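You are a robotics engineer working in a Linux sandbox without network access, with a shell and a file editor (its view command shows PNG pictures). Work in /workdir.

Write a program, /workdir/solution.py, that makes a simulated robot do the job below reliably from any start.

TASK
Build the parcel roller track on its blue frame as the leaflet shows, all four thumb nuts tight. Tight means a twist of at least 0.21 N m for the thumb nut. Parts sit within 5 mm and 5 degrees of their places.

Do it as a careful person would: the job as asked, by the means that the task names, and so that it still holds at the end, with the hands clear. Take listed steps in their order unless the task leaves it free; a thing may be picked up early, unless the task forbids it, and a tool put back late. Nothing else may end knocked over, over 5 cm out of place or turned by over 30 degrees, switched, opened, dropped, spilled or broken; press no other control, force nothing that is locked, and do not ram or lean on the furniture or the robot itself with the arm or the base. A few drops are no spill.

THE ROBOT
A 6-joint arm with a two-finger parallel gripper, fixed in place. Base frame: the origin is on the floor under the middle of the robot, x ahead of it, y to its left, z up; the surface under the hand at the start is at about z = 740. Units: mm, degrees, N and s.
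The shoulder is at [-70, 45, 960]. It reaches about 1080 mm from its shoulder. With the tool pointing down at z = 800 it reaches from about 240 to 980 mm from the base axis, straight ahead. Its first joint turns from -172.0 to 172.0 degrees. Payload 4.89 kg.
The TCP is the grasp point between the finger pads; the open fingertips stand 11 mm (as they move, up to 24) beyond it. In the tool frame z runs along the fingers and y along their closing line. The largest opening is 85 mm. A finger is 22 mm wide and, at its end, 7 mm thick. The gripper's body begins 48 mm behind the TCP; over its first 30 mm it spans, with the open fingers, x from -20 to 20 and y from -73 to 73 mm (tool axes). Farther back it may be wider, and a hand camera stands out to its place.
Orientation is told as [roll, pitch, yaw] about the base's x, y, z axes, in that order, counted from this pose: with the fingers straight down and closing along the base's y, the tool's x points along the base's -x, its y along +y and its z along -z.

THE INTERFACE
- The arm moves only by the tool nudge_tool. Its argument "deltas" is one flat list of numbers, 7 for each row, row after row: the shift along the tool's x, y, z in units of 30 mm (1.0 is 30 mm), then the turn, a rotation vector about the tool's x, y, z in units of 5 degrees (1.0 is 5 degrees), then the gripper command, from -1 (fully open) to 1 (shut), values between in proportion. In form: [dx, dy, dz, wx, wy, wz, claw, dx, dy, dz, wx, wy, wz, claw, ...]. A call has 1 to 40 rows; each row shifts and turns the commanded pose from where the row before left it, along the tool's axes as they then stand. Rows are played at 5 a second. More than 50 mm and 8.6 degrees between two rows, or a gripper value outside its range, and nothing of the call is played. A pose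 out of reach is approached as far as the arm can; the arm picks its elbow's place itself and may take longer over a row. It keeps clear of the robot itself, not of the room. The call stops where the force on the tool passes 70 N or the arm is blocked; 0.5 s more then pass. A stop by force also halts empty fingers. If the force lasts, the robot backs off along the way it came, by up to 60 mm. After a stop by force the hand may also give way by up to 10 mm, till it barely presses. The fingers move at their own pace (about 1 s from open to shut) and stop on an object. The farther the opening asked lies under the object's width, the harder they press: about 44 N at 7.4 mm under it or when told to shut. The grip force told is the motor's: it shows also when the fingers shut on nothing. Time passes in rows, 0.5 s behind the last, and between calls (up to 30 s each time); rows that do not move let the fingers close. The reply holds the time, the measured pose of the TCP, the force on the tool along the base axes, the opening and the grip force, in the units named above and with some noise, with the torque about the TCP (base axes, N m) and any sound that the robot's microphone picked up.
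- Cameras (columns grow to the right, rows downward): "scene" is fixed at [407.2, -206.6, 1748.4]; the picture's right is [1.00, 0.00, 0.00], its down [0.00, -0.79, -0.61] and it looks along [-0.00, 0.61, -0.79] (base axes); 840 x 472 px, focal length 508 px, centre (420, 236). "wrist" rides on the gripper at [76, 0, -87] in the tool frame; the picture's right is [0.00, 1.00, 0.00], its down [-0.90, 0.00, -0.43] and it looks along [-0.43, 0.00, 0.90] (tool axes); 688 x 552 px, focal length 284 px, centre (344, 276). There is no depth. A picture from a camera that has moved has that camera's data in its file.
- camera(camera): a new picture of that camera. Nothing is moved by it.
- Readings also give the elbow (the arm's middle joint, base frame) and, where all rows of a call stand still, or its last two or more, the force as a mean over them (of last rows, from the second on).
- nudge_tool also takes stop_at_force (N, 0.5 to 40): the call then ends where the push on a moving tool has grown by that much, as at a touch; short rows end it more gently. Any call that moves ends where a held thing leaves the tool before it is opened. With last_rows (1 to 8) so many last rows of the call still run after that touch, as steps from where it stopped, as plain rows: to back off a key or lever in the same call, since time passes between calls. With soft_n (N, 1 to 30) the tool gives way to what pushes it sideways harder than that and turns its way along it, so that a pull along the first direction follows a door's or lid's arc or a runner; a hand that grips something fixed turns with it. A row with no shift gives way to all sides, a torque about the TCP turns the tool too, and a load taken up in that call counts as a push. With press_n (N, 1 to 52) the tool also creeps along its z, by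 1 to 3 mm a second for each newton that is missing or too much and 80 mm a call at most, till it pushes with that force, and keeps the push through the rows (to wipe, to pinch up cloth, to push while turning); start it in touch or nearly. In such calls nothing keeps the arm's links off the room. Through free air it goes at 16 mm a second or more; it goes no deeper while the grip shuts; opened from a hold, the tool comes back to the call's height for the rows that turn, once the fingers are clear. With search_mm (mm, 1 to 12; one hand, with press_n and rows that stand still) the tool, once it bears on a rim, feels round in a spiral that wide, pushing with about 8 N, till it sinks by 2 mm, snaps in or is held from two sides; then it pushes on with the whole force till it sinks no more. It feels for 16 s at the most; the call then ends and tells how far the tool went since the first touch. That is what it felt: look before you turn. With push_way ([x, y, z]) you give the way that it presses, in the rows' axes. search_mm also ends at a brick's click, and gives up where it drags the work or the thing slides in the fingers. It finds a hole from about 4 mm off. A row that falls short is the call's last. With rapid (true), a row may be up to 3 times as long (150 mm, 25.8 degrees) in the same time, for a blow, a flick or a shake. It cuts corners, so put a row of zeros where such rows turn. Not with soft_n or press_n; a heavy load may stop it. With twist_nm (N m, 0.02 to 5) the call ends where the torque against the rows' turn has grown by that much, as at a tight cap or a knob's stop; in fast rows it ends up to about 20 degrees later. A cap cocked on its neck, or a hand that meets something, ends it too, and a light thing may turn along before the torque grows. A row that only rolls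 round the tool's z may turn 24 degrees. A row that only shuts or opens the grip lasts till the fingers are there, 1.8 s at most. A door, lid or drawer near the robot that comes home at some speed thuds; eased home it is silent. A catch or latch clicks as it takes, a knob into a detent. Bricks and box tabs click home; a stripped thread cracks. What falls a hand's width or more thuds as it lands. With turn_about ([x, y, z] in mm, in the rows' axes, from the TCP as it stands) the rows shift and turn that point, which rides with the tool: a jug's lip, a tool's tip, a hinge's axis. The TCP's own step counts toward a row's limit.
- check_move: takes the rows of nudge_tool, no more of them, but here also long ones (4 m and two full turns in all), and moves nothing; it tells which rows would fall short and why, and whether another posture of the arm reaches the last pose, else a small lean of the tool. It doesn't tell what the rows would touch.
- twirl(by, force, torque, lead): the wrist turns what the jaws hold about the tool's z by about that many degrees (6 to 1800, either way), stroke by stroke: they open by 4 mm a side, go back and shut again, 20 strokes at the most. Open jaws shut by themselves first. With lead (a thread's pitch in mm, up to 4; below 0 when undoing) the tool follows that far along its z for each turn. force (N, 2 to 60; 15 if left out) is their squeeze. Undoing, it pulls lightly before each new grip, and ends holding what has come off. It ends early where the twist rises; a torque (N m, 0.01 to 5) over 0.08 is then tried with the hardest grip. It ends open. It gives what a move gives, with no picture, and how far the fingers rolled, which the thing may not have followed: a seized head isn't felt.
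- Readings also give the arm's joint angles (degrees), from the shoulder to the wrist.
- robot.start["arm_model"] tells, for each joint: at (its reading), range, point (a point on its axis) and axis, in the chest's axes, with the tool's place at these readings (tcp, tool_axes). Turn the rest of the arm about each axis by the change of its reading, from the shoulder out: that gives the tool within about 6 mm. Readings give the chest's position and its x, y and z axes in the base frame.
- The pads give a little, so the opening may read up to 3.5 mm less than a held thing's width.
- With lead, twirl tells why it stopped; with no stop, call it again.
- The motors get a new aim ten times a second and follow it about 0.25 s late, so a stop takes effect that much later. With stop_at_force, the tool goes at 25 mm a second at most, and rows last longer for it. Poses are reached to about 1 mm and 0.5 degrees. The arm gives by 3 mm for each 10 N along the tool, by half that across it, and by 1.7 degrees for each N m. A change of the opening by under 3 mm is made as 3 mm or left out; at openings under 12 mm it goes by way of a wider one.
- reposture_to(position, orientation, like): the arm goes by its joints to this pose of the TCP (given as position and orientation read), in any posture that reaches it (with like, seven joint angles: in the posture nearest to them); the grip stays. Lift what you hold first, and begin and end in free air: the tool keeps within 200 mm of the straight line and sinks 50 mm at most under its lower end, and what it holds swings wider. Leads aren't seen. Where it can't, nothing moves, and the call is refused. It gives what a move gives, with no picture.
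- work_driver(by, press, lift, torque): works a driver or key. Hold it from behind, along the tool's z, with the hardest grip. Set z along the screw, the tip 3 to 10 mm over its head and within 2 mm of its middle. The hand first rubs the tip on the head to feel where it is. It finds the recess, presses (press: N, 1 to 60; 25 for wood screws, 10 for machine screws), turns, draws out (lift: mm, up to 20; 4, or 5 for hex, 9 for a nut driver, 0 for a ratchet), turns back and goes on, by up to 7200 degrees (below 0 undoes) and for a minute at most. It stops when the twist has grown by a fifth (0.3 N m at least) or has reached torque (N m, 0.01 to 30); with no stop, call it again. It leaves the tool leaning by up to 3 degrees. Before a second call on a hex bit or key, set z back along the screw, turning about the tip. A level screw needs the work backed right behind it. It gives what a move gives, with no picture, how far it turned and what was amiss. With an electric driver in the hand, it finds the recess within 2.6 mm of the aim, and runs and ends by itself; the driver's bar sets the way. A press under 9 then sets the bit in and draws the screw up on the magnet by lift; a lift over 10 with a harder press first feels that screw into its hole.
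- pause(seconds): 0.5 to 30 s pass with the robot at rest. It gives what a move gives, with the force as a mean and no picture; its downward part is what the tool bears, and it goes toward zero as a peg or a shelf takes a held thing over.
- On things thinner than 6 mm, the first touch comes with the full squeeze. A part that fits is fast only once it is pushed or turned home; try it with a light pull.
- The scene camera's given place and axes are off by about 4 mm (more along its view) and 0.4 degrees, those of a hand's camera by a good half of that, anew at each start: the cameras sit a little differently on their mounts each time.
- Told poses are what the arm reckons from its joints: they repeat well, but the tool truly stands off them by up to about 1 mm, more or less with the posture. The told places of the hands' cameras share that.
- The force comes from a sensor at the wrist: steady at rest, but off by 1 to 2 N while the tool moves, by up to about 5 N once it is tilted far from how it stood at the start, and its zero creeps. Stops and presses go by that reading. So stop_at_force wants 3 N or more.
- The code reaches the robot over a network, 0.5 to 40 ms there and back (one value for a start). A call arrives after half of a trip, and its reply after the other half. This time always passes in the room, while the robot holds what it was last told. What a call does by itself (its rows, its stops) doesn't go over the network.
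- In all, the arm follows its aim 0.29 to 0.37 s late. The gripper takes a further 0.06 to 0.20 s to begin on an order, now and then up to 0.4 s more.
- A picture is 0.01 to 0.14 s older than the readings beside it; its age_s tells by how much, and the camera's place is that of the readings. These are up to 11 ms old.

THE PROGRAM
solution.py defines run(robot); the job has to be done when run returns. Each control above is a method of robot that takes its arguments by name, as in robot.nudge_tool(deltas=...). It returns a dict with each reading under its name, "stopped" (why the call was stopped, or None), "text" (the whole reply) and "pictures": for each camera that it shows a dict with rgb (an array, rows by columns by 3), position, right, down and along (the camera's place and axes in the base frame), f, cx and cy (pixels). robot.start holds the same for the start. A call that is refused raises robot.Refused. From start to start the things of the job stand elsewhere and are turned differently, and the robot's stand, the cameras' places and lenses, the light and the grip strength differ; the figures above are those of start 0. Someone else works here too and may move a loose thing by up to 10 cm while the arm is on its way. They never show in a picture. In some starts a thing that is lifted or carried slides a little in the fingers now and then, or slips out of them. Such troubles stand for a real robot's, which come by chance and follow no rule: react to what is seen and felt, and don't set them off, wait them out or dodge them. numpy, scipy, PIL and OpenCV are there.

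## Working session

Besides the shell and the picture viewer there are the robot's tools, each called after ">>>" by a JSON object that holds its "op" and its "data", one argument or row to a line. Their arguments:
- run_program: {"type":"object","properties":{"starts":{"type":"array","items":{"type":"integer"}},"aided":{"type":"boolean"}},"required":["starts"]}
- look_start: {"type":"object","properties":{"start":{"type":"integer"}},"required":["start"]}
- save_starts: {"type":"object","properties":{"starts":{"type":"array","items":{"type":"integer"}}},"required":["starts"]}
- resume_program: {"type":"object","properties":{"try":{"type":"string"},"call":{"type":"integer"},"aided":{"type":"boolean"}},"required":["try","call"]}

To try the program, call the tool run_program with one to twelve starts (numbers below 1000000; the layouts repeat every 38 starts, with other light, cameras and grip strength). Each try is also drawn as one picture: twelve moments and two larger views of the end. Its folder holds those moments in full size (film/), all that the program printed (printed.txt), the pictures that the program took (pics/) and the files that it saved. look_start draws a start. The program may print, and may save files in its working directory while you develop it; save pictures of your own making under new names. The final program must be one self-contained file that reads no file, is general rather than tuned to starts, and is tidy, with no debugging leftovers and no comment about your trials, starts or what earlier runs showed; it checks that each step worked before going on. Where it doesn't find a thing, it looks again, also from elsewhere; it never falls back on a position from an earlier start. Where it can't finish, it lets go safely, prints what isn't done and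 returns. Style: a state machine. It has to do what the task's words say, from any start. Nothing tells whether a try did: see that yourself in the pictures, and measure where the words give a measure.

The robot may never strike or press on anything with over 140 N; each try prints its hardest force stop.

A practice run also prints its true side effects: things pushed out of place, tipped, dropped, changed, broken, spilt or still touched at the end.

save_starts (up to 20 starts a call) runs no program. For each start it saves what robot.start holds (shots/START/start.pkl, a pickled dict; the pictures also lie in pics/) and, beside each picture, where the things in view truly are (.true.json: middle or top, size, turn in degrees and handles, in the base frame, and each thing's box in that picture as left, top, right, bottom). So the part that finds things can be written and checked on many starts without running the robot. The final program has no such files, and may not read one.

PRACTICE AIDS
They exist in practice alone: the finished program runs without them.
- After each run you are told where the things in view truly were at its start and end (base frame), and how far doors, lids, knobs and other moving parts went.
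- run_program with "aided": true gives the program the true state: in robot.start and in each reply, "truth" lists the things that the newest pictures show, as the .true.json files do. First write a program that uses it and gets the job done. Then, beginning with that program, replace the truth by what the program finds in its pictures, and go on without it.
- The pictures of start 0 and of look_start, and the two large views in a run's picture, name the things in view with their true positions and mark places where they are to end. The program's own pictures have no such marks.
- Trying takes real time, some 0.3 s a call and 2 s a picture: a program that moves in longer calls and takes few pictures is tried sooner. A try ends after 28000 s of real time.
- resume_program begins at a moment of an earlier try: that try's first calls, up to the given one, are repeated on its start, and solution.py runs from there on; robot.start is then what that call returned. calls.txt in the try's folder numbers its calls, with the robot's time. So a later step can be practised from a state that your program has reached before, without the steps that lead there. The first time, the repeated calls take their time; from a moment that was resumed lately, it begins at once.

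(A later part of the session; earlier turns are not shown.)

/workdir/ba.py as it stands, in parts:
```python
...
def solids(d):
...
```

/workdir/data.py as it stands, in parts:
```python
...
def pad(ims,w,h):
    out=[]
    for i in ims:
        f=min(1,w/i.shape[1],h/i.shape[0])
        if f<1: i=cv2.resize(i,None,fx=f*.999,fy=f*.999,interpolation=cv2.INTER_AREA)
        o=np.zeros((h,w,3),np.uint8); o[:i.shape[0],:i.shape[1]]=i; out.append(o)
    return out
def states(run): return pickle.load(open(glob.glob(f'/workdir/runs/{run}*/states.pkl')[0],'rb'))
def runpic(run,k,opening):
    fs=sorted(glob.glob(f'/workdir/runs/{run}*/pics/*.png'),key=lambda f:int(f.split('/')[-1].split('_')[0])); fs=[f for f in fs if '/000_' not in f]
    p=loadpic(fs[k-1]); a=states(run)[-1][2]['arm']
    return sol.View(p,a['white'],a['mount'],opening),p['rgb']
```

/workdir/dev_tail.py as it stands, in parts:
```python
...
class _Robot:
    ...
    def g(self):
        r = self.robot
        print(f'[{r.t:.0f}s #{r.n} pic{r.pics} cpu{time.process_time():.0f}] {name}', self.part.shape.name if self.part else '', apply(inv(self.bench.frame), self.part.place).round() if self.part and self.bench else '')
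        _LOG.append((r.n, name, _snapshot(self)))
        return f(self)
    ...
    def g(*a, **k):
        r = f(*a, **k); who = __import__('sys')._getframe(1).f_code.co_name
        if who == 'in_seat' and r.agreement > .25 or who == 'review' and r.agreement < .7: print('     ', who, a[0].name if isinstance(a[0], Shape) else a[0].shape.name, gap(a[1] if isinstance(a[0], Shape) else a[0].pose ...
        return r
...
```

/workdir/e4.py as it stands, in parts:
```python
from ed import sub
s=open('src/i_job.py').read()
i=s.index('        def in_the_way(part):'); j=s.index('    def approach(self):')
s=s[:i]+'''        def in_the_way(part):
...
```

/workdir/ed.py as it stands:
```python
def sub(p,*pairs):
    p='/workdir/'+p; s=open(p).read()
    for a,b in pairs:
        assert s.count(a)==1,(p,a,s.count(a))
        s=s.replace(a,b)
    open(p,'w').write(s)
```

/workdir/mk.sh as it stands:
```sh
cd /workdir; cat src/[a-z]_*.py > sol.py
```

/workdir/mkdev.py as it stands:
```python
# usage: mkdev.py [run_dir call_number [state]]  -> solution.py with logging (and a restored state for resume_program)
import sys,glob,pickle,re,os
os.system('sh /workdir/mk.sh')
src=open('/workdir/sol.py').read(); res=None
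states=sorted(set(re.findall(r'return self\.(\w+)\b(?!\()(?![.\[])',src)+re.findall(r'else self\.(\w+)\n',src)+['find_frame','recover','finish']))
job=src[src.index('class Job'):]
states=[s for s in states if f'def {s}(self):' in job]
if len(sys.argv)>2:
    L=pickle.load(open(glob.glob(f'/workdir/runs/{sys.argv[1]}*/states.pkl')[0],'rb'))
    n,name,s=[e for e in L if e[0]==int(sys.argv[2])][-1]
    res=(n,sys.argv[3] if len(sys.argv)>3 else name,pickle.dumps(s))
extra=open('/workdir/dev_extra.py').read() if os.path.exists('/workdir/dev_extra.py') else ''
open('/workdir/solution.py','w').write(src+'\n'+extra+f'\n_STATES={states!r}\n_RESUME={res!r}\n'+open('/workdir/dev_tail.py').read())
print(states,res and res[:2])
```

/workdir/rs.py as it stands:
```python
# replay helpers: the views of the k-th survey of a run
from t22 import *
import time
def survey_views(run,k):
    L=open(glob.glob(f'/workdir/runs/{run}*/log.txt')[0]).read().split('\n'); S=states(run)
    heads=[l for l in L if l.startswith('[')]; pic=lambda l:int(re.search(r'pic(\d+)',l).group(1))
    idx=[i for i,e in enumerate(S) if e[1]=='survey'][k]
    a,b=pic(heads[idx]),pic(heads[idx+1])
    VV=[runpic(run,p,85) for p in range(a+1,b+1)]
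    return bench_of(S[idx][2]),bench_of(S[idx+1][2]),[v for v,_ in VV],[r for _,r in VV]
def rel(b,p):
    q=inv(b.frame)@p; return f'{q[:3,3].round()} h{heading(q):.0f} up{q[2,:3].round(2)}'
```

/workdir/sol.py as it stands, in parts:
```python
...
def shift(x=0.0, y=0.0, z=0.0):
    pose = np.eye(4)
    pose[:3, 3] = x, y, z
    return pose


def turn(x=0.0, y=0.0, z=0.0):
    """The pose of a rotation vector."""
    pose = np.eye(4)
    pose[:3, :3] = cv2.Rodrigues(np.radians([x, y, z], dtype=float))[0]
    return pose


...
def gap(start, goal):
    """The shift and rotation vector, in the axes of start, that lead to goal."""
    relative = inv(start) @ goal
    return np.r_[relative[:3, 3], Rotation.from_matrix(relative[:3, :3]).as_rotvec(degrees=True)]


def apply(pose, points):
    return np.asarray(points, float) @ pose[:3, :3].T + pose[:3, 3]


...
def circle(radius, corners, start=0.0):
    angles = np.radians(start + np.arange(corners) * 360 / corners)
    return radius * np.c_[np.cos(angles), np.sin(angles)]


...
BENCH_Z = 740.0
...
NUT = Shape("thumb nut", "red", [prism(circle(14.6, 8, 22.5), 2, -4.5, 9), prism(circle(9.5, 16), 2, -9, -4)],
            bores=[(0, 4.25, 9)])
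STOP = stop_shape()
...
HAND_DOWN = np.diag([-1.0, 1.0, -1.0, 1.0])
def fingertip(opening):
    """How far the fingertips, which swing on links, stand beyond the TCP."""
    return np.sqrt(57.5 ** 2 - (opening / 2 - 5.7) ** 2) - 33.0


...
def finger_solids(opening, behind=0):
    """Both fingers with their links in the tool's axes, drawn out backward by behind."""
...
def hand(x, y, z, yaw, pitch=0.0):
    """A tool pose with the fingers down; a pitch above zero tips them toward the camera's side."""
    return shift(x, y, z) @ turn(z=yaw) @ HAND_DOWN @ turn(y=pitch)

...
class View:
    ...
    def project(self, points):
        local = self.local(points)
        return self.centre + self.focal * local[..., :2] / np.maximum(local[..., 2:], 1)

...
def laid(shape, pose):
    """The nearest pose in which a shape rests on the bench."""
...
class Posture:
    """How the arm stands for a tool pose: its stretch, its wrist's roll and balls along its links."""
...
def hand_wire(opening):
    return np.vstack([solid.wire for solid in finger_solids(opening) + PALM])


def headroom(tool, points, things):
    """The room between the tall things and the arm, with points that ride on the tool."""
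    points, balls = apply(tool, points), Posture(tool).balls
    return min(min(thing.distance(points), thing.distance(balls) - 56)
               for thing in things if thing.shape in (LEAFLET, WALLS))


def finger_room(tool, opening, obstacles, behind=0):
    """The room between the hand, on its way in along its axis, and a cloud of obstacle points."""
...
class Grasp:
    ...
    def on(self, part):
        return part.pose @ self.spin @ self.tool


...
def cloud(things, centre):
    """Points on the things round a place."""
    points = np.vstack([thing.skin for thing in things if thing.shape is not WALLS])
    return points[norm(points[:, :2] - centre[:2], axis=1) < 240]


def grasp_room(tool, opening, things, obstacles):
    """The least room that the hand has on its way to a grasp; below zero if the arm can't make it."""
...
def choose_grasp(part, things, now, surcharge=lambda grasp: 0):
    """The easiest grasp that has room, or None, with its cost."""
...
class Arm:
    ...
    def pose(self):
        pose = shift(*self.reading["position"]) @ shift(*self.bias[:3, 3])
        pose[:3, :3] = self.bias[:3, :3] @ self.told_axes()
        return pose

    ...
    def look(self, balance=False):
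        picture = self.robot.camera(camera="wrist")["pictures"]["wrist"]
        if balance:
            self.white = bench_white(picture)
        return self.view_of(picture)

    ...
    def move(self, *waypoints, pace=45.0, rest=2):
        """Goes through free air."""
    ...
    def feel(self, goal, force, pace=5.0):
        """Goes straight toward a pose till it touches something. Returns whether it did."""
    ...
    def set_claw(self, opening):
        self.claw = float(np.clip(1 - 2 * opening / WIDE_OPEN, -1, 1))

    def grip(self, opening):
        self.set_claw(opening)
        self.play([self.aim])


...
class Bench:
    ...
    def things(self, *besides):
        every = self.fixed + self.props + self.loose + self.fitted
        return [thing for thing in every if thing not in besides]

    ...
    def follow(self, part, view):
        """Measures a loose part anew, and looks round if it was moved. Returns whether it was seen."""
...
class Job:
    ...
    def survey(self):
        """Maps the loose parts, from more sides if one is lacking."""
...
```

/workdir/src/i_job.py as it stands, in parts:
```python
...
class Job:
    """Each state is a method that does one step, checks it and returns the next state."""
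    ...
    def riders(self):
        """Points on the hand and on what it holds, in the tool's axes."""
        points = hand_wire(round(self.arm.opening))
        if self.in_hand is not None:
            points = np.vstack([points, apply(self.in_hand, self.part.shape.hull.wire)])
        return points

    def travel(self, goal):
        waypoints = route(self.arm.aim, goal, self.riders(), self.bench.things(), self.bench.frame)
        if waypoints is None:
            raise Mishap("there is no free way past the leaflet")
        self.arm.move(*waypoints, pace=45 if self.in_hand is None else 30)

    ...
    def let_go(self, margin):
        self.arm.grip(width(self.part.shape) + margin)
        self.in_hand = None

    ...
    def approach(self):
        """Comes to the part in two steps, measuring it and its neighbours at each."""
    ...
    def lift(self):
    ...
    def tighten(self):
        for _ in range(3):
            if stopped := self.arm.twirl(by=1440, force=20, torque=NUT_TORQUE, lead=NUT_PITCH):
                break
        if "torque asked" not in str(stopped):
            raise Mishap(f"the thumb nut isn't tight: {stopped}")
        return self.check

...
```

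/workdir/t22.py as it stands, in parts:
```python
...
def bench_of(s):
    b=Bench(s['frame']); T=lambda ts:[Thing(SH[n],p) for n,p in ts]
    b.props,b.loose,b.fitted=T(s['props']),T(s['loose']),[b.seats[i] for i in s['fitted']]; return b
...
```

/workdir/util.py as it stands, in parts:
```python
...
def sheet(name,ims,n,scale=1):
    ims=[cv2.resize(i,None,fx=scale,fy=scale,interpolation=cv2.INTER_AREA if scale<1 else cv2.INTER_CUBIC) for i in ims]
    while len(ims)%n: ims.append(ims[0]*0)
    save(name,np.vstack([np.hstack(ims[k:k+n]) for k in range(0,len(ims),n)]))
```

View /workdir/runs/031_start159/film.png

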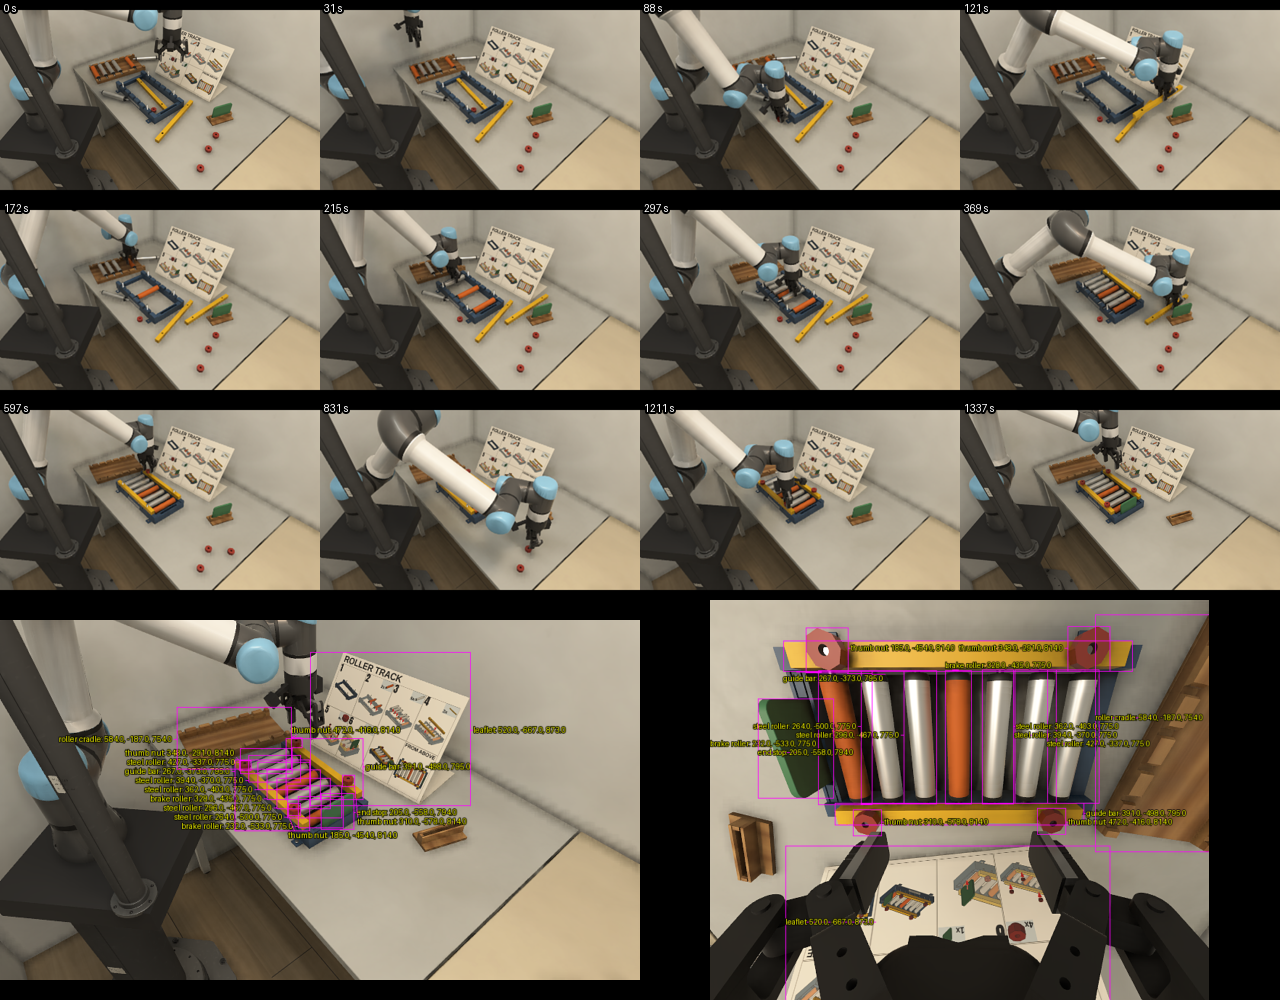

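```bash
cd /workdir; python3 - <<'EOF'
from ed import sub
sub('src/i_job.py',("        for _ in range(3):\n            if stopped := self.arm.twirl","        for _ in range(5):\n            if stopped := self.arm.twirl"))
EOF
(echo "_MOST = 0; _SIM_LIMIT = 1500"; cat drop_extra.py; cat <<'EOF'
# lay nuts on their side, and turn one over
_ch = Job.choose
def _fetch(self, test):
    b = self.bench; self.seat = self.grasp = None
    b.grasp_for = lambda part, seat, now, begun=None: choose_grasp(part, b.things(part), now, lambda g: 0 if test(g.on(part), part.pose) and (begun is None or g is begun) else 500)
    st = self.approach(); del b.grasp_for; st(); self.lift()
def _lay(self, spot, tilt):
    b, a = self.bench, self.arm
    options = [b.frame @ hand(*spot, 0, yaw, s * tilt) for yaw in range(0, 360, 15) for s in (1, -1)]
    options = [shift(z=BENCH_Z + 2 - apply(t, self.riders())[:, 2].min()) @ t for t in options]
    options = [t for t in options if Posture(t).sound and Posture(shift(z=90) @ t).sound and headroom(t, hand_wire(27), b.things()) > 25 and finger_room(t, 40, cloud(b.things(self.part), t[:3, 3]), 60) > 3]
    tool = min(options, key=lambda t: abs(Posture(t).span - 600) + abs(Posture(t).roll) + 1e4 * (t @ self.in_hand)[2, 2])
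    print('lay', (tool @ self.in_hand)[2, 2]); self.part.pose = laid(NUT, tool @ self.in_hand)
    self.travel(shift(z=90) @ tool); a.move(tool, pace=15); self.let_go(10); a.move(tool @ shift(z=-100), pace=15)
def choose(self):
    b, a = self.bench, self.arm
    if not hasattr(self, 'tossed'):
        self.tossed = True
        for k, self.part in enumerate([p for p in b.loose if p.shape is NUT][:3]):
            _fetch(self, lambda t, p: t[2, 2] > -0.88)
            _lay(self, [(270, 100), (270, -40), (400, -90)][k], 50)
            if k == 0:
                _fetch(self, lambda t, p: t[2, 2] > -0.75 and t[:3, 2] @ p[:3, 2] < 0)
                _lay(self, (270, 100), 50)
        b.fallen.add(NUT); b.loose = [p for p in b.loose if p.shape is not NUT]; return self.survey
    return self.finish if len(b.fitted) >= 13 else _ch(self)
Job.choose = choose
EOF
) > toss_extra.py; cp toss_extra.py dev_extra.py; python3 mkdev.py 013_start8 208 choose
```

```text
['approach', 'calibrate', 'carry', 'check', 'choose', 'find_frame', 'finish', 'lift', 'park', 'recover', 'set_in', 'start_thread', 'survey', 'take', 'tighten'] (208, 'choose')
```

>>> {"op": "resume_program", "data": {
  "try": "013_start8",
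  "call": 208
}}

```text
start 8: the program ran to its end; ended at 755 s after 274 calls; force stops 0; side effects: none; picture: runs/032_start8/film.png
truly, at the start (base frame, mm): steel roller middle [802.0, -379.0, 754.0], turned 121.0 degrees; steel roller middle [462.0, -91.0, 754.0], turned 138.0 degrees; steel roller middle [622.0, -198.0, 763.0], turned -45.0 degrees; brake roller middle [690.0, -266.0, 763.0], turned -45.0 degrees; steel roller middle [472.0, -379.0, 759.0], turned 110.0 degrees; steel roller middle [656.0, -232.0, 763.0], turned -45.0 degrees; brake roller middle [521.0, -97.0, 763.0], turned -45.0 degrees; guide bar middle [247.0, -591.0, 750.0], turned 127.0 degrees; guide bar middle [187.0, -633.0, 750.0], turned -45.0 degrees; end stop middle [167.0, -725.0, 790.0], turned -107.0 degrees; thumb nut middle [-17.0, -628.0, 749.0], turned 124.0 degrees; thumb nut middle [231.0, -817.0, 749.0], turned -169.0 degrees; thumb nut middle [53.0, -654.0, 749.0], turned 162.0 degrees; thumb nut middle [19.0, -539.0, 749.0], turned 98.0 degrees; leaflet middle [600.0, -677.0, 873.0], turned -124.0 degrees
truly, at the end (base frame, mm): steel roller middle [497.0, -337.0, 775.0], turned 45.0 degrees; steel roller middle [334.0, -500.0, 775.0], turned 45.0 degrees; steel roller middle [464.0, -370.0, 775.0], turned -135.0 degrees; brake roller middle [400.0, -435.0, 775.0], turned -135.0 degrees; steel roller middle [367.0, -467.0, 775.0], turned 45.0 degrees; steel roller middle [433.0, -402.0, 775.0], turned -135.0 degrees; brake roller middle [302.0, -532.0, 775.0], turned -135.0 degrees; guide bar middle [338.0, -373.0, 795.0], turned -135.0 degrees; guide bar middle [462.0, -498.0, 795.0], turned 45.0 degrees; end stop middle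 [167.0, -725.0, 790.0], turned -107.0 degrees; thumb nut middle [380.0, -578.0, 821.0], turned 172.0 degrees; thumb nut middle [543.0, -416.0, 821.0], turned -7.0 degrees; thumb nut middle [419.0, -291.0, 821.0], turned 172.0 degrees; thumb nut middle [256.0, -454.0, 821.0], turned -53.0 degrees; leaflet middle [600.0, -677.0, 873.0], turned -124.0 degrees; roller cradle middle [622.0, -198.0, 754.0], turned -45.0 degrees
lay 0.17264239398079784
lay -0.0921036104218593
lay 0.17584648609701947
lay 0.6444483417308924
choose: the arm doesn't reach that far
Not fitted: end stop
END sim 755s real 316s cpu 31 calls 482 pics 74
```

```bash
cd /workdir; grep -v "feel touch\|follow\|#[0-9]* nudge\|in hand True\|\] take\|\] lift\|tighten\|start_thread\|check" runs/032_start8/log.txt | cut -c1-150 | tail -42
```

```text
lay 0.17264239398079784
[338s #224 pic3 cpu3] approach thumb nut [287.  95.  14.]
lay -0.0921036104218593
[360s #238 pic5 cpu4] approach thumb nut [ 343. -196.   10.]
lay 0.17584648609701947
[388s #254 pic8 cpu5] approach thumb nut [389. 151.   9.]
lay 0.6444483417308924
choose: the arm doesn't reach that far
[417s #270 pic11 cpu8] recover thumb nut [388. -97.  14.]
[420s #272 pic11 cpu8] survey thumb nut [388. -97.  14.]
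      review thumb nut [-0.    0.19 -0.56 -0.64 -0.    0.  ] agree 0.11 0.11/93
[454s #294 pic22 cpu9] choose thumb nut [388. -97.  14.]
[454s #294 pic22 cpu10] approach thumb nut [ 377. -104.   10.]
[469s #305 pic25 cpu11] carry thumb nut [ 376. -104.   44.]
[475s #306 pic25 cpu11] set_in thumb nut [ 376. -104.   44.]
[488s #316 pic27 cpu11] choose thumb nut [-115.   88.   95.]
[488s #316 pic27 cpu12] approach thumb nut [ 431. -159.   10.]
[504s #327 pic30 cpu13] park thumb nut [ 431. -158.   44.]
[523s #332 pic30 cpu23] choose thumb nut [ 380. -120.   10.]
[523s #332 pic30 cpu23] approach thumb nut [ 380. -120.   10.]
[537s #343 pic33 cpu24] carry thumb nut [ 379. -120.   44.]
[543s #344 pic33 cpu24] set_in thumb nut [ 379. -120.   44.]
[556s #354 pic35 cpu24] choose thumb nut [115.  88.  96.]
[556s #354 pic35 cpu25] approach thumb nut [284.  92.  14.]
[570s #364 pic37 cpu25] park thumb nut [284.  93.  14.]
[581s #370 pic37 cpu25] survey thumb nut [220. 100.  10.]
[616s #392 pic48 cpu26] choose thumb nut [225.  97.  10.]
[616s #392 pic48 cpu26] approach thumb nut [225.  97.  10.]
[632s #403 pic51 cpu27] carry thumb nut [226.  97.  45.]
[636s #404 pic51 cpu27] set_in thumb nut [226.  97.  45.]
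[655s #420 pic55 cpu28] choose thumb nut [-115.  -88.   96.]
[655s #420 pic55 cpu28] approach thumb nut [257. -37.  14.]
[670s #430 pic57 cpu28] park thumb nut [258. -37.  14.]
[683s #436 pic57 cpu29] survey thumb nut [260. -40.  10.]
[719s #458 pic68 cpu30] choose thumb nut [259. -37.  10.]
[719s #458 pic68 cpu30] approach thumb nut [259. -37.  10.]
[734s #469 pic71 cpu30] carry thumb nut [259. -37.  44.]
[737s #470 pic71 cpu30] set_in thumb nut [259. -37.  44.]
[751s #480 pic73 cpu31] choose thumb nut [114. -88.  95.]
[751s #480 pic73 cpu31] finish thumb nut [114. -88.  95.]
Not fitted: end stop
END sim 755s real 316s cpu 31 calls 482 pics 74
```

```bash
cd /workdir; sed -i 's/t\[:3, 2\] @ p\[:3, 2\] < 0)/t[:3, 2] @ p[:3, 2] > 0)/; s/if p.shape is NUT\]\[:3\]/if p.shape is NUT][:1]/; s/len(b.fitted) >= 13/len(b.fitted) >= 10/; s/b.loose = \[p for p in b.loose if p.shape is not NUT\]; return/b.loose.remove(self.part); return/' toss_extra.py; cp toss_extra.py dev_extra.py; python3 mkdev.py 013_start8 208 choose
```

```text
['approach', 'calibrate', 'carry', 'check', 'choose', 'find_frame', 'finish', 'lift', 'park', 'recover', 'set_in', 'start_thread', 'survey', 'take', 'tighten'] (208, 'choose')
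```

>>> {"op": "resume_program", "data": {
  "try": "013_start8",
  "call": 208
}}

```text
start 8: the program ran to its end; ended at 505 s after 115 calls; force stops 0; side effects: none; picture: runs/033_start8/film.png
truly, at the start (base frame, mm): steel roller middle [802.0, -379.0, 754.0], turned 121.0 degrees; steel roller middle [462.0, -91.0, 754.0], turned 138.0 degrees; steel roller middle [622.0, -198.0, 763.0], turned -45.0 degrees; brake roller middle [690.0, -266.0, 763.0], turned -45.0 degrees; steel roller middle [472.0, -379.0, 759.0], turned 110.0 degrees; steel roller middle [656.0, -232.0, 763.0], turned -45.0 degrees; brake roller middle [521.0, -97.0, 763.0], turned -45.0 degrees; guide bar middle [247.0, -591.0, 750.0], turned 127.0 degrees; guide bar middle [187.0, -633.0, 750.0], turned -45.0 degrees; end stop middle [167.0, -725.0, 790.0], turned -107.0 degrees; thumb nut middle [-17.0, -628.0, 749.0], turned 124.0 degrees; thumb nut middle [231.0, -817.0, 749.0], turned -169.0 degrees; thumb nut middle [53.0, -654.0, 749.0], turned 162.0 degrees; thumb nut middle [19.0, -539.0, 749.0], turned 98.0 degrees; leaflet middle [600.0, -677.0, 873.0], turned -124.0 degrees
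truly, at the end (base frame, mm): steel roller middle [497.0, -337.0, 775.0], turned 45.0 degrees; steel roller middle [334.0, -500.0, 775.0], turned 45.0 degrees; steel roller middle [464.0, -370.0, 775.0], turned -135.0 degrees; brake roller middle [400.0, -435.0, 775.0], turned -135.0 degrees; steel roller middle [367.0, -467.0, 775.0], turned 45.0 degrees; steel roller middle [433.0, -402.0, 775.0], turned -135.0 degrees; brake roller middle [302.0, -532.0, 775.0], turned -135.0 degrees; guide bar middle [338.0, -373.0, 795.0], turned -135.0 degrees; guide bar middle [462.0, -498.0, 795.0], turned 45.0 degrees; end stop middle [167.0, -725.0, 790.0], turned -107.0 degrees; thumb nut middle [-17.0, -628.0, 749.0], turned 124.0 degrees; thumb nut middle [543.0, -416.0, 821.0], turned 83.0 degrees; thumb nut middle [270.0, -701.0, 749.0], turned -113.0 degrees; thumb nut middle [19.0, -539.0, 749.0], turned 98.0 degrees; leaflet middle [600.0, -677.0, 873.0], turned -124.0 degrees; roller cradle middle [622.0, -198.0, 754.0], turned -45.0 degrees
lay 0.1715429294675976
lay -0.34452601160581015
Not fitted: thumb nut, thumb nut, thumb nut, end stop
END sim 505s real 144s cpu 20 calls 323 pics 35
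```

```bash
cd /workdir; grep -v "feel touch\|#[0-9]* nudge\|\] take\|\] lift\|tighten\|start_thread\|check" runs/033_start8/log.txt | cut -c1-150 | tail -32
```

```text
[0s #209 pic0 cpu1] choose thumb nut [400. -90.  10.]
[0s #209 pic0 cpu1] approach thumb nut [400. -90.  10.]
      follow thumb nut True [ 1.09  0.47  0.    0.   -0.    0.13] agree 1.00/66
      follow thumb nut True [-0.04  0.25  0.    0.   -0.   -1.24] agree 1.00/66
      pic3 in hand True [-0.    0.02 -0.24 -0.    0.03  0.  ] agree 0.90/40 w=26.7 F=[0.3, 1.2, 0.2]
lay 0.1715429294675976
[338s #224 pic3 cpu3] approach thumb nut [287.  95.  14.]
      follow thumb nut True [-0.   -0.09  3.53 -0.72 -0.   -0.  ] agree 0.75/40
      follow thumb nut True [-0.   -0.16 -0.04  0.99 -0.    0.  ] agree 0.91/44
lay -0.34452601160581015
[362s #239 pic5 cpu4] survey thumb nut [283.  93.  14.]
      fallen thumb nut [286.  90.  14.] -56 up [1. 0. 0.] agree 0.90
[395s #261 pic16 cpu17] choose thumb nut [283.  93.  14.]
[395s #261 pic16 cpu17] approach thumb nut [286.  90.  14.]
      follow thumb nut True [-0.    0.36 -0.01 -1.41 -0.    0.  ] agree 0.82/40
      follow thumb nut True [-0.    0.22 -0.05  0.21  0.    0.  ] agree 0.91/43
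[422s #271 pic18 cpu17] park thumb nut [287.  91.  14.]
[435s #277 pic18 cpu17] survey thumb nut [280. 100.  10.]
[467s #299 pic29 cpu19] choose thumb nut [280.  96.  10.]
[467s #299 pic29 cpu19] approach thumb nut [389. 151.   9.]
      follow thumb nut True [-0.3  -0.09  0.   -0.    0.   -0.41] agree 1.00/62
      follow thumb nut True [0.32 0.09 0.01 0.   0.   0.36] agree 1.00/62
      pic32 in hand True [-0.16  0.05 -0.02 -0.   -0.03  0.  ] agree 1.00/40 w=26.7 F=[-0.2, 0.1, -1.2]
[483s #310 pic32 cpu20] carry thumb nut [388. 150.  44.]
[488s #311 pic32 cpu20] set_in thumb nut [388. 150.  44.]
      pic33 in hand True [-0.06  0.02  0.05 -0.   -0.02  0.  ] agree 1.00/40 w=26.7 F=[-0.6, -1.0, -1.3]
      pic34 in hand True [-0.03  0.01  0.06  0.   -0.02 -0.  ] agree 1.00/40 w=26.7 F=[-0.5, 0.2, -0.7]
[502s #321 pic34 cpu20] choose thumb nut [-115.   88.   96.]
[502s #321 pic34 cpu20] finish thumb nut [-115.   88.   96.]
Not fitted: thumb nut, thumb nut, thumb nut, end stop
END sim 505s real 144s cpu 20 calls 323 pics 35
```

```bash
cd /workdir; grep "choose\|end stop" runs/031_start163/log.txt | tail -9 | cut -c1-100; python3 - <<'EOF'
from rs import *
b=bench_of(states('031_start163')[-3][2]); print([(t.shape.name,rel(b,t.pose)) for t in b.props+b.loose]); print(b.frame.round(1))
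EOF
```

```text
      follow end stop True [ 1.37 -0.18 -0.01 -0.    0.    0.02] agree 0.86/127
[1186s #364 pic105 cpu55] take end stop [374.  38.  51.]
[1192s #368 pic105 cpu55] lift end stop [374.  38.  51.]
[1195s #371 pic106 cpu55] carry end stop [374.  35.  83.]
[1202s #372 pic106 cpu55] set_in end stop [374.  35.  83.]
[1210s #378 pic108 cpu55] check end stop [175.   0.  88.]
      in_seat end stop [-2.07 -0.38 -2.09 -0.09  0.49 -0.02] agree 0.91 0.91/123
[1211s #380 pic109 cpu55] choose end stop [175.   0.  88.]
[1211s #380 pic109 cpu55] finish end stop [175.   0.  88.]
[('leaflet', '[-39. 219.   0.] h-8 up[0. 0. 1.]'), ('cradle', '[-336.  -22.   -0.] h-96 up[-0.  0.  1.]'), ('slotted block', '[373.  35.   1.] h-97 up[-0.  0.  1.]'), ('end stop', '[175.   0.  88.] h90 up[ 0. -0.  1.]')]
[[ -0.    1.    0.  589.1]
 [ -1.   -0.   -0.  175.6]
 [ -0.   -0.    1.  739.7]
 [  0.    0.    0.    1. ]]
```

```bash
cd /workdir; grep "\] carry end stop\|\] approach end stop" runs/031_start163/log.txt; cat > dev_extra.py <<'EOF'
_SIM_LIMIT = 1600
def carry(self):
    b, a = self.bench, self.arm
    tool = b.frame @ hand(300, -110, 0, 90) @ turn(x=-35)
    tool = shift(z=BENCH_Z + 2 - apply(tool, self.riders())[:, 2].min()) @ tool
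    self.travel(shift(z=90) @ tool); a.move(tool, pace=15); self.let_go(70); a.move(tool @ shift(z=-120), pace=15)
    b.fallen.add(STOP); b.loose.remove(self.part)
    self.survey()
    part = self.part = b.loose[0]
    print('stop', gap(b.frame, part.pose))
    options = []
    for spin in np.eye(4), turn(x=180), turn(y=180), turn(z=180):
        p = part.pose @ spin @ turn(x=90)
        if p[2, 2] < 0: continue
        t = p @ HAND_DOWN @ turn(y=45)
        t = t @ shift(z=-fingertip(85)); t = shift(z=BENCH_Z + 1.2 - apply(t, np.vstack([s.corners for s in finger_solids(85)]))[:, 2].min()) @ t
        P = Posture(t); print('opt', P.sound, P.span, P.swing, grasp_room(t, 85, b.things(part), cloud(b.things(part), part.place)))
        if P.sound: options.append((abs(P.span - 600), inv(part.pose) @ t))
    g = min(options, key=lambda o: o[0])[1]
    a.set_claw(85); self.travel(part.pose @ g @ shift(z=-125)); b.follow(part, a.look())
    a.move(shift(z=25) @ part.pose @ g, rest=3); b.follow(part, a.look())
    a.move(shift(z=12) @ part.pose @ g, rest=3); b.follow(part, a.look())
    t = part.pose @ g
    a.move(shift(z=12) @ t, rest=3); a.move(shift(z=12) @ t, rest=3)
    a.feel(t, 15, pace=1.5); a.look(); print('left', gap(t, a.pose), a.reading['ft_force'], a.reading['wrist_torque'], a.opening)
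    a.grip(0); print('grip', a.opening, a.reading['gripper_force']); a.look()
    a.move(shift(z=40) @ t, pace=8); print('lifted', a.opening); a.look()
    return self.finish
Job.carry = carry
Job.finish = lambda self: None
EOF
python3 mkdev.py 031_start163 371 carry
```

```text
[1180s #360 pic103 cpu55] approach end stop [373.  35.  51.]
[1195s #371 pic106 cpu55] carry end stop [374.  35.  83.]
['approach', 'calibrate', 'carry', 'check', 'choose', 'find_frame', 'finish', 'lift', 'park', 'recover', 'set_in', 'start_thread', 'survey', 'take', 'tighten'] (371, 'carry')
```

>>> {"op": "resume_program", "data": {
  "try": "031_start163",
  "call": 371
}}

```text
start 163: the program ran to its end; ended at 1267 s after 41 calls; force stops 0; side effects: track stop is still touched; picture: runs/034_start163/film.png
truly, at the start (base frame, mm): steel roller middle [849.0, 541.0, 754.0], turned 54.0 degrees; steel roller middle [473.0, 521.0, 763.0], turned -6.0 degrees; steel roller middle [568.0, 511.0, 763.0], turned -6.0 degrees; brake roller middle [663.0, 501.0, 763.0], turned -6.0 degrees; steel roller middle [521.0, 516.0, 763.0], turned -6.0 degrees; steel roller middle [616.0, 506.0, 763.0], turned -6.0 degrees; brake roller middle [425.0, 526.0, 763.0], turned -6.0 degrees; guide bar middle [557.0, -31.0, 750.0], turned -8.0 degrees; guide bar middle [561.0, -109.0, 750.0], turned -1.0 degrees; end stop middle [626.0, -199.0, 790.0], turned -97.0 degrees; thumb nut middle [631.0, 217.0, 749.0], turned 69.0 degrees; thumb nut middle [634.0, 138.0, 749.0], turned 154.0 degrees; thumb nut middle [525.0, -202.0, 749.0], turned 164.0 degrees; thumb nut middle [410.0, 100.0, 749.0], turned -10.0 degrees; slotted block middle [626.0, -199.0, 755.0], turned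 -97.0 degrees
truly, at the end (base frame, mm): steel roller middle [591.0, 83.0, 775.0], turned 90.0 degrees; steel roller middle [590.0, 221.0, 775.0], turned -90.0 degrees; brake roller middle [590.0, 38.0, 775.0], turned -90.0 degrees; steel roller middle [590.0, 268.0, 775.0], turned -90.0 degrees; steel roller middle [590.0, 129.0, 775.0], turned -90.0 degrees; brake roller middle [590.0, 175.0, 775.0], turned -90.0 degrees; guide bar middle [503.0, 175.0, 795.0], turned 90.0 degrees; guide bar middle [678.0, 175.0, 795.0], turned 90.0 degrees; end stop middle [481.0, -116.0, 783.0], turned -142.0 degrees; thumb nut middle [678.0, 290.0, 814.0], turned 180.0 degrees; thumb nut middle [678.0, 60.0, 814.0], turned 93.0 degrees; slotted block middle [626.0, -199.0, 755.0], turned -97.0 degrees
stop [ 291.61 -108.18    4.47   69.2    69.33   69.43]
opt True 523.3867899742364 -23.580977130055988 12.0
opt False 166.26988323967657 -55.6536174354401 -inf
left [ 0.14 -0.62 -0.5   0.29 -0.08  0.01] [-0.6, 2.0, 2.1] [-0.29, -0.31, 0.13] 85.2
grip 84.7 35.7
lifted 84.7
END sim 1266s real 64s cpu 11 calls 412 pics 17
```

```bash
cd /workdir; cut -c1-200 runs/034_start163/log.txt | tail -22
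```

```text
[0s #372 pic0 cpu1] carry end stop [374.  35.  83.]
[1210s #376 pic0 cpu1] survey end stop [374.  35.  83.]
      fallen end stop [ 292. -108.    4.] 90 up [-0.  1.  0.] agree 0.86
stop [ 291.61 -108.18    4.47   69.2    69.33   69.43]
opt True 523.3867899742364 -23.580977130055988 12.0
opt False 166.26988323967657 -55.6536174354401 -inf
      follow end stop True [ 0.54 -0.01 -0.12  0.    0.02  0.  ] agree 0.90/146
      follow end stop True [ 0.04 -0.05  0.02 -0.    0.01 -0.  ] agree 0.91/102
      follow end stop True [-0.01 -0.06 -0.   -0.    0.02  0.  ] agree 0.90/100
      #407 nudge_tool {'stop_at_force': 15} rows=9 z=757.3 F=[-0.6, 2.0, 2.1] T=[-0.29, -0.31, 0.13] w=85.2 
      feel touch=False left=0.5 before [ 0.24 -0.12  0.12  0.07  0.25 -0.13] after [ 0.24 -0.55 -0.48  0.35  0.01 -0.02]
left [ 0.14 -0.62 -0.5   0.29 -0.08  0.01] [-0.6, 2.0, 2.1] [-0.29, -0.31, 0.13] 85.2
grip 84.7 35.7
lifted 84.7
[1266s #412 pic17 cpu11] finish end stop [ 292. -108.    4.]
END sim 1266s real 64s cpu 11 calls 412 pics 17
```

```bash
cd /workdir; python3 - <<'EOF'
from data import *
ims=[runpic('034_start163',k,85)[1] for k in (14,15,16,18)] if 0 else [cv2.imread(f)[:,:,::-1] for f in sorted(glob.glob('runs/034_start163/pics/*.png'),key=lambda f:int(f.split('/')[-1].split('_')[0]))[-5:] [::2]]
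ims.append(cv2.imread(sorted(glob.glob('runs/034_start163/film/*.png'))[-1])[:,:,::-1])
sheet('s.png',pad(ims,600,480),2)
EOF
```

```text
(no output)
```

View /workdir/v/s.png

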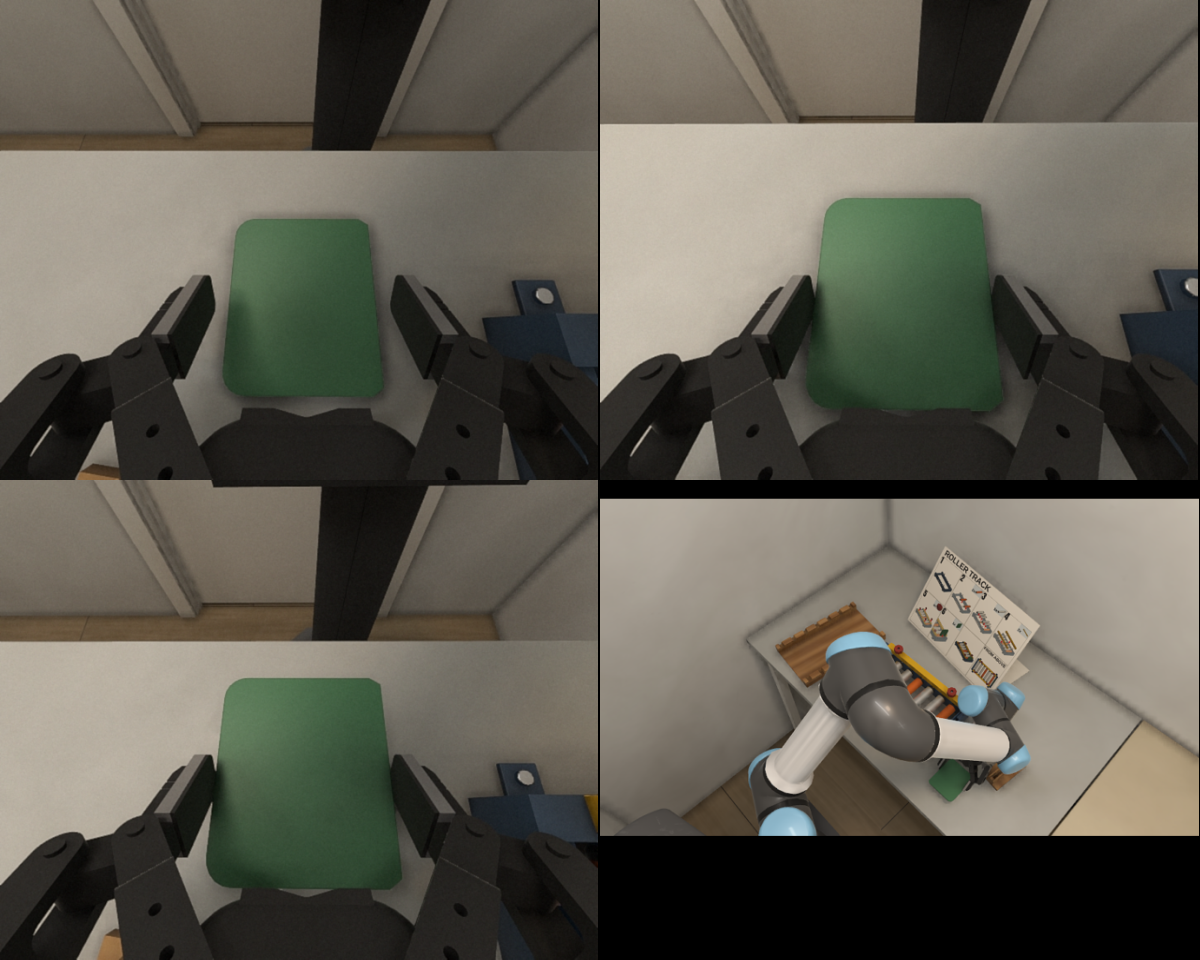

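```bash
cd /workdir; python3 - <<'EOF'
from rs import *
S=states('034_start163'); b=bench_of(S[-1][2]); p=b.loose[0]
out=[]
for k in (13,14):
    v,rgb=runpic('034_start163',k,85)
    xs,zs=np.meshgrid(np.arange(-58,58,.2),np.arange(50,-50,-.2))
    P=apply(p.pose,np.dstack([xs,np.full_like(xs,4*np.sign(p.pose[2,1])),zs]))
    px=v.project(P).astype(np.float32); im=cv2.remap(rgb,px,None,cv2.INTER_CUBIC)
    im=np.clip(im*1.5,0,255).astype(np.uint8)
    for c in STOP.solids[0].corners: cv2.circle(im,(int((c[0]+58)*5),int((50-c[2])*5)),1,(255,0,0),-1)
    out.append(im)
sheet('s.png',out,2); print(p.pose.round(2))
EOF
```

```text
[[   1.     -0.      0.    481.31]
 [   0.      0.     -1.   -115.81]
 [   0.      1.      0.    743.88]
 [   0.      0.      0.      1.  ]]
```

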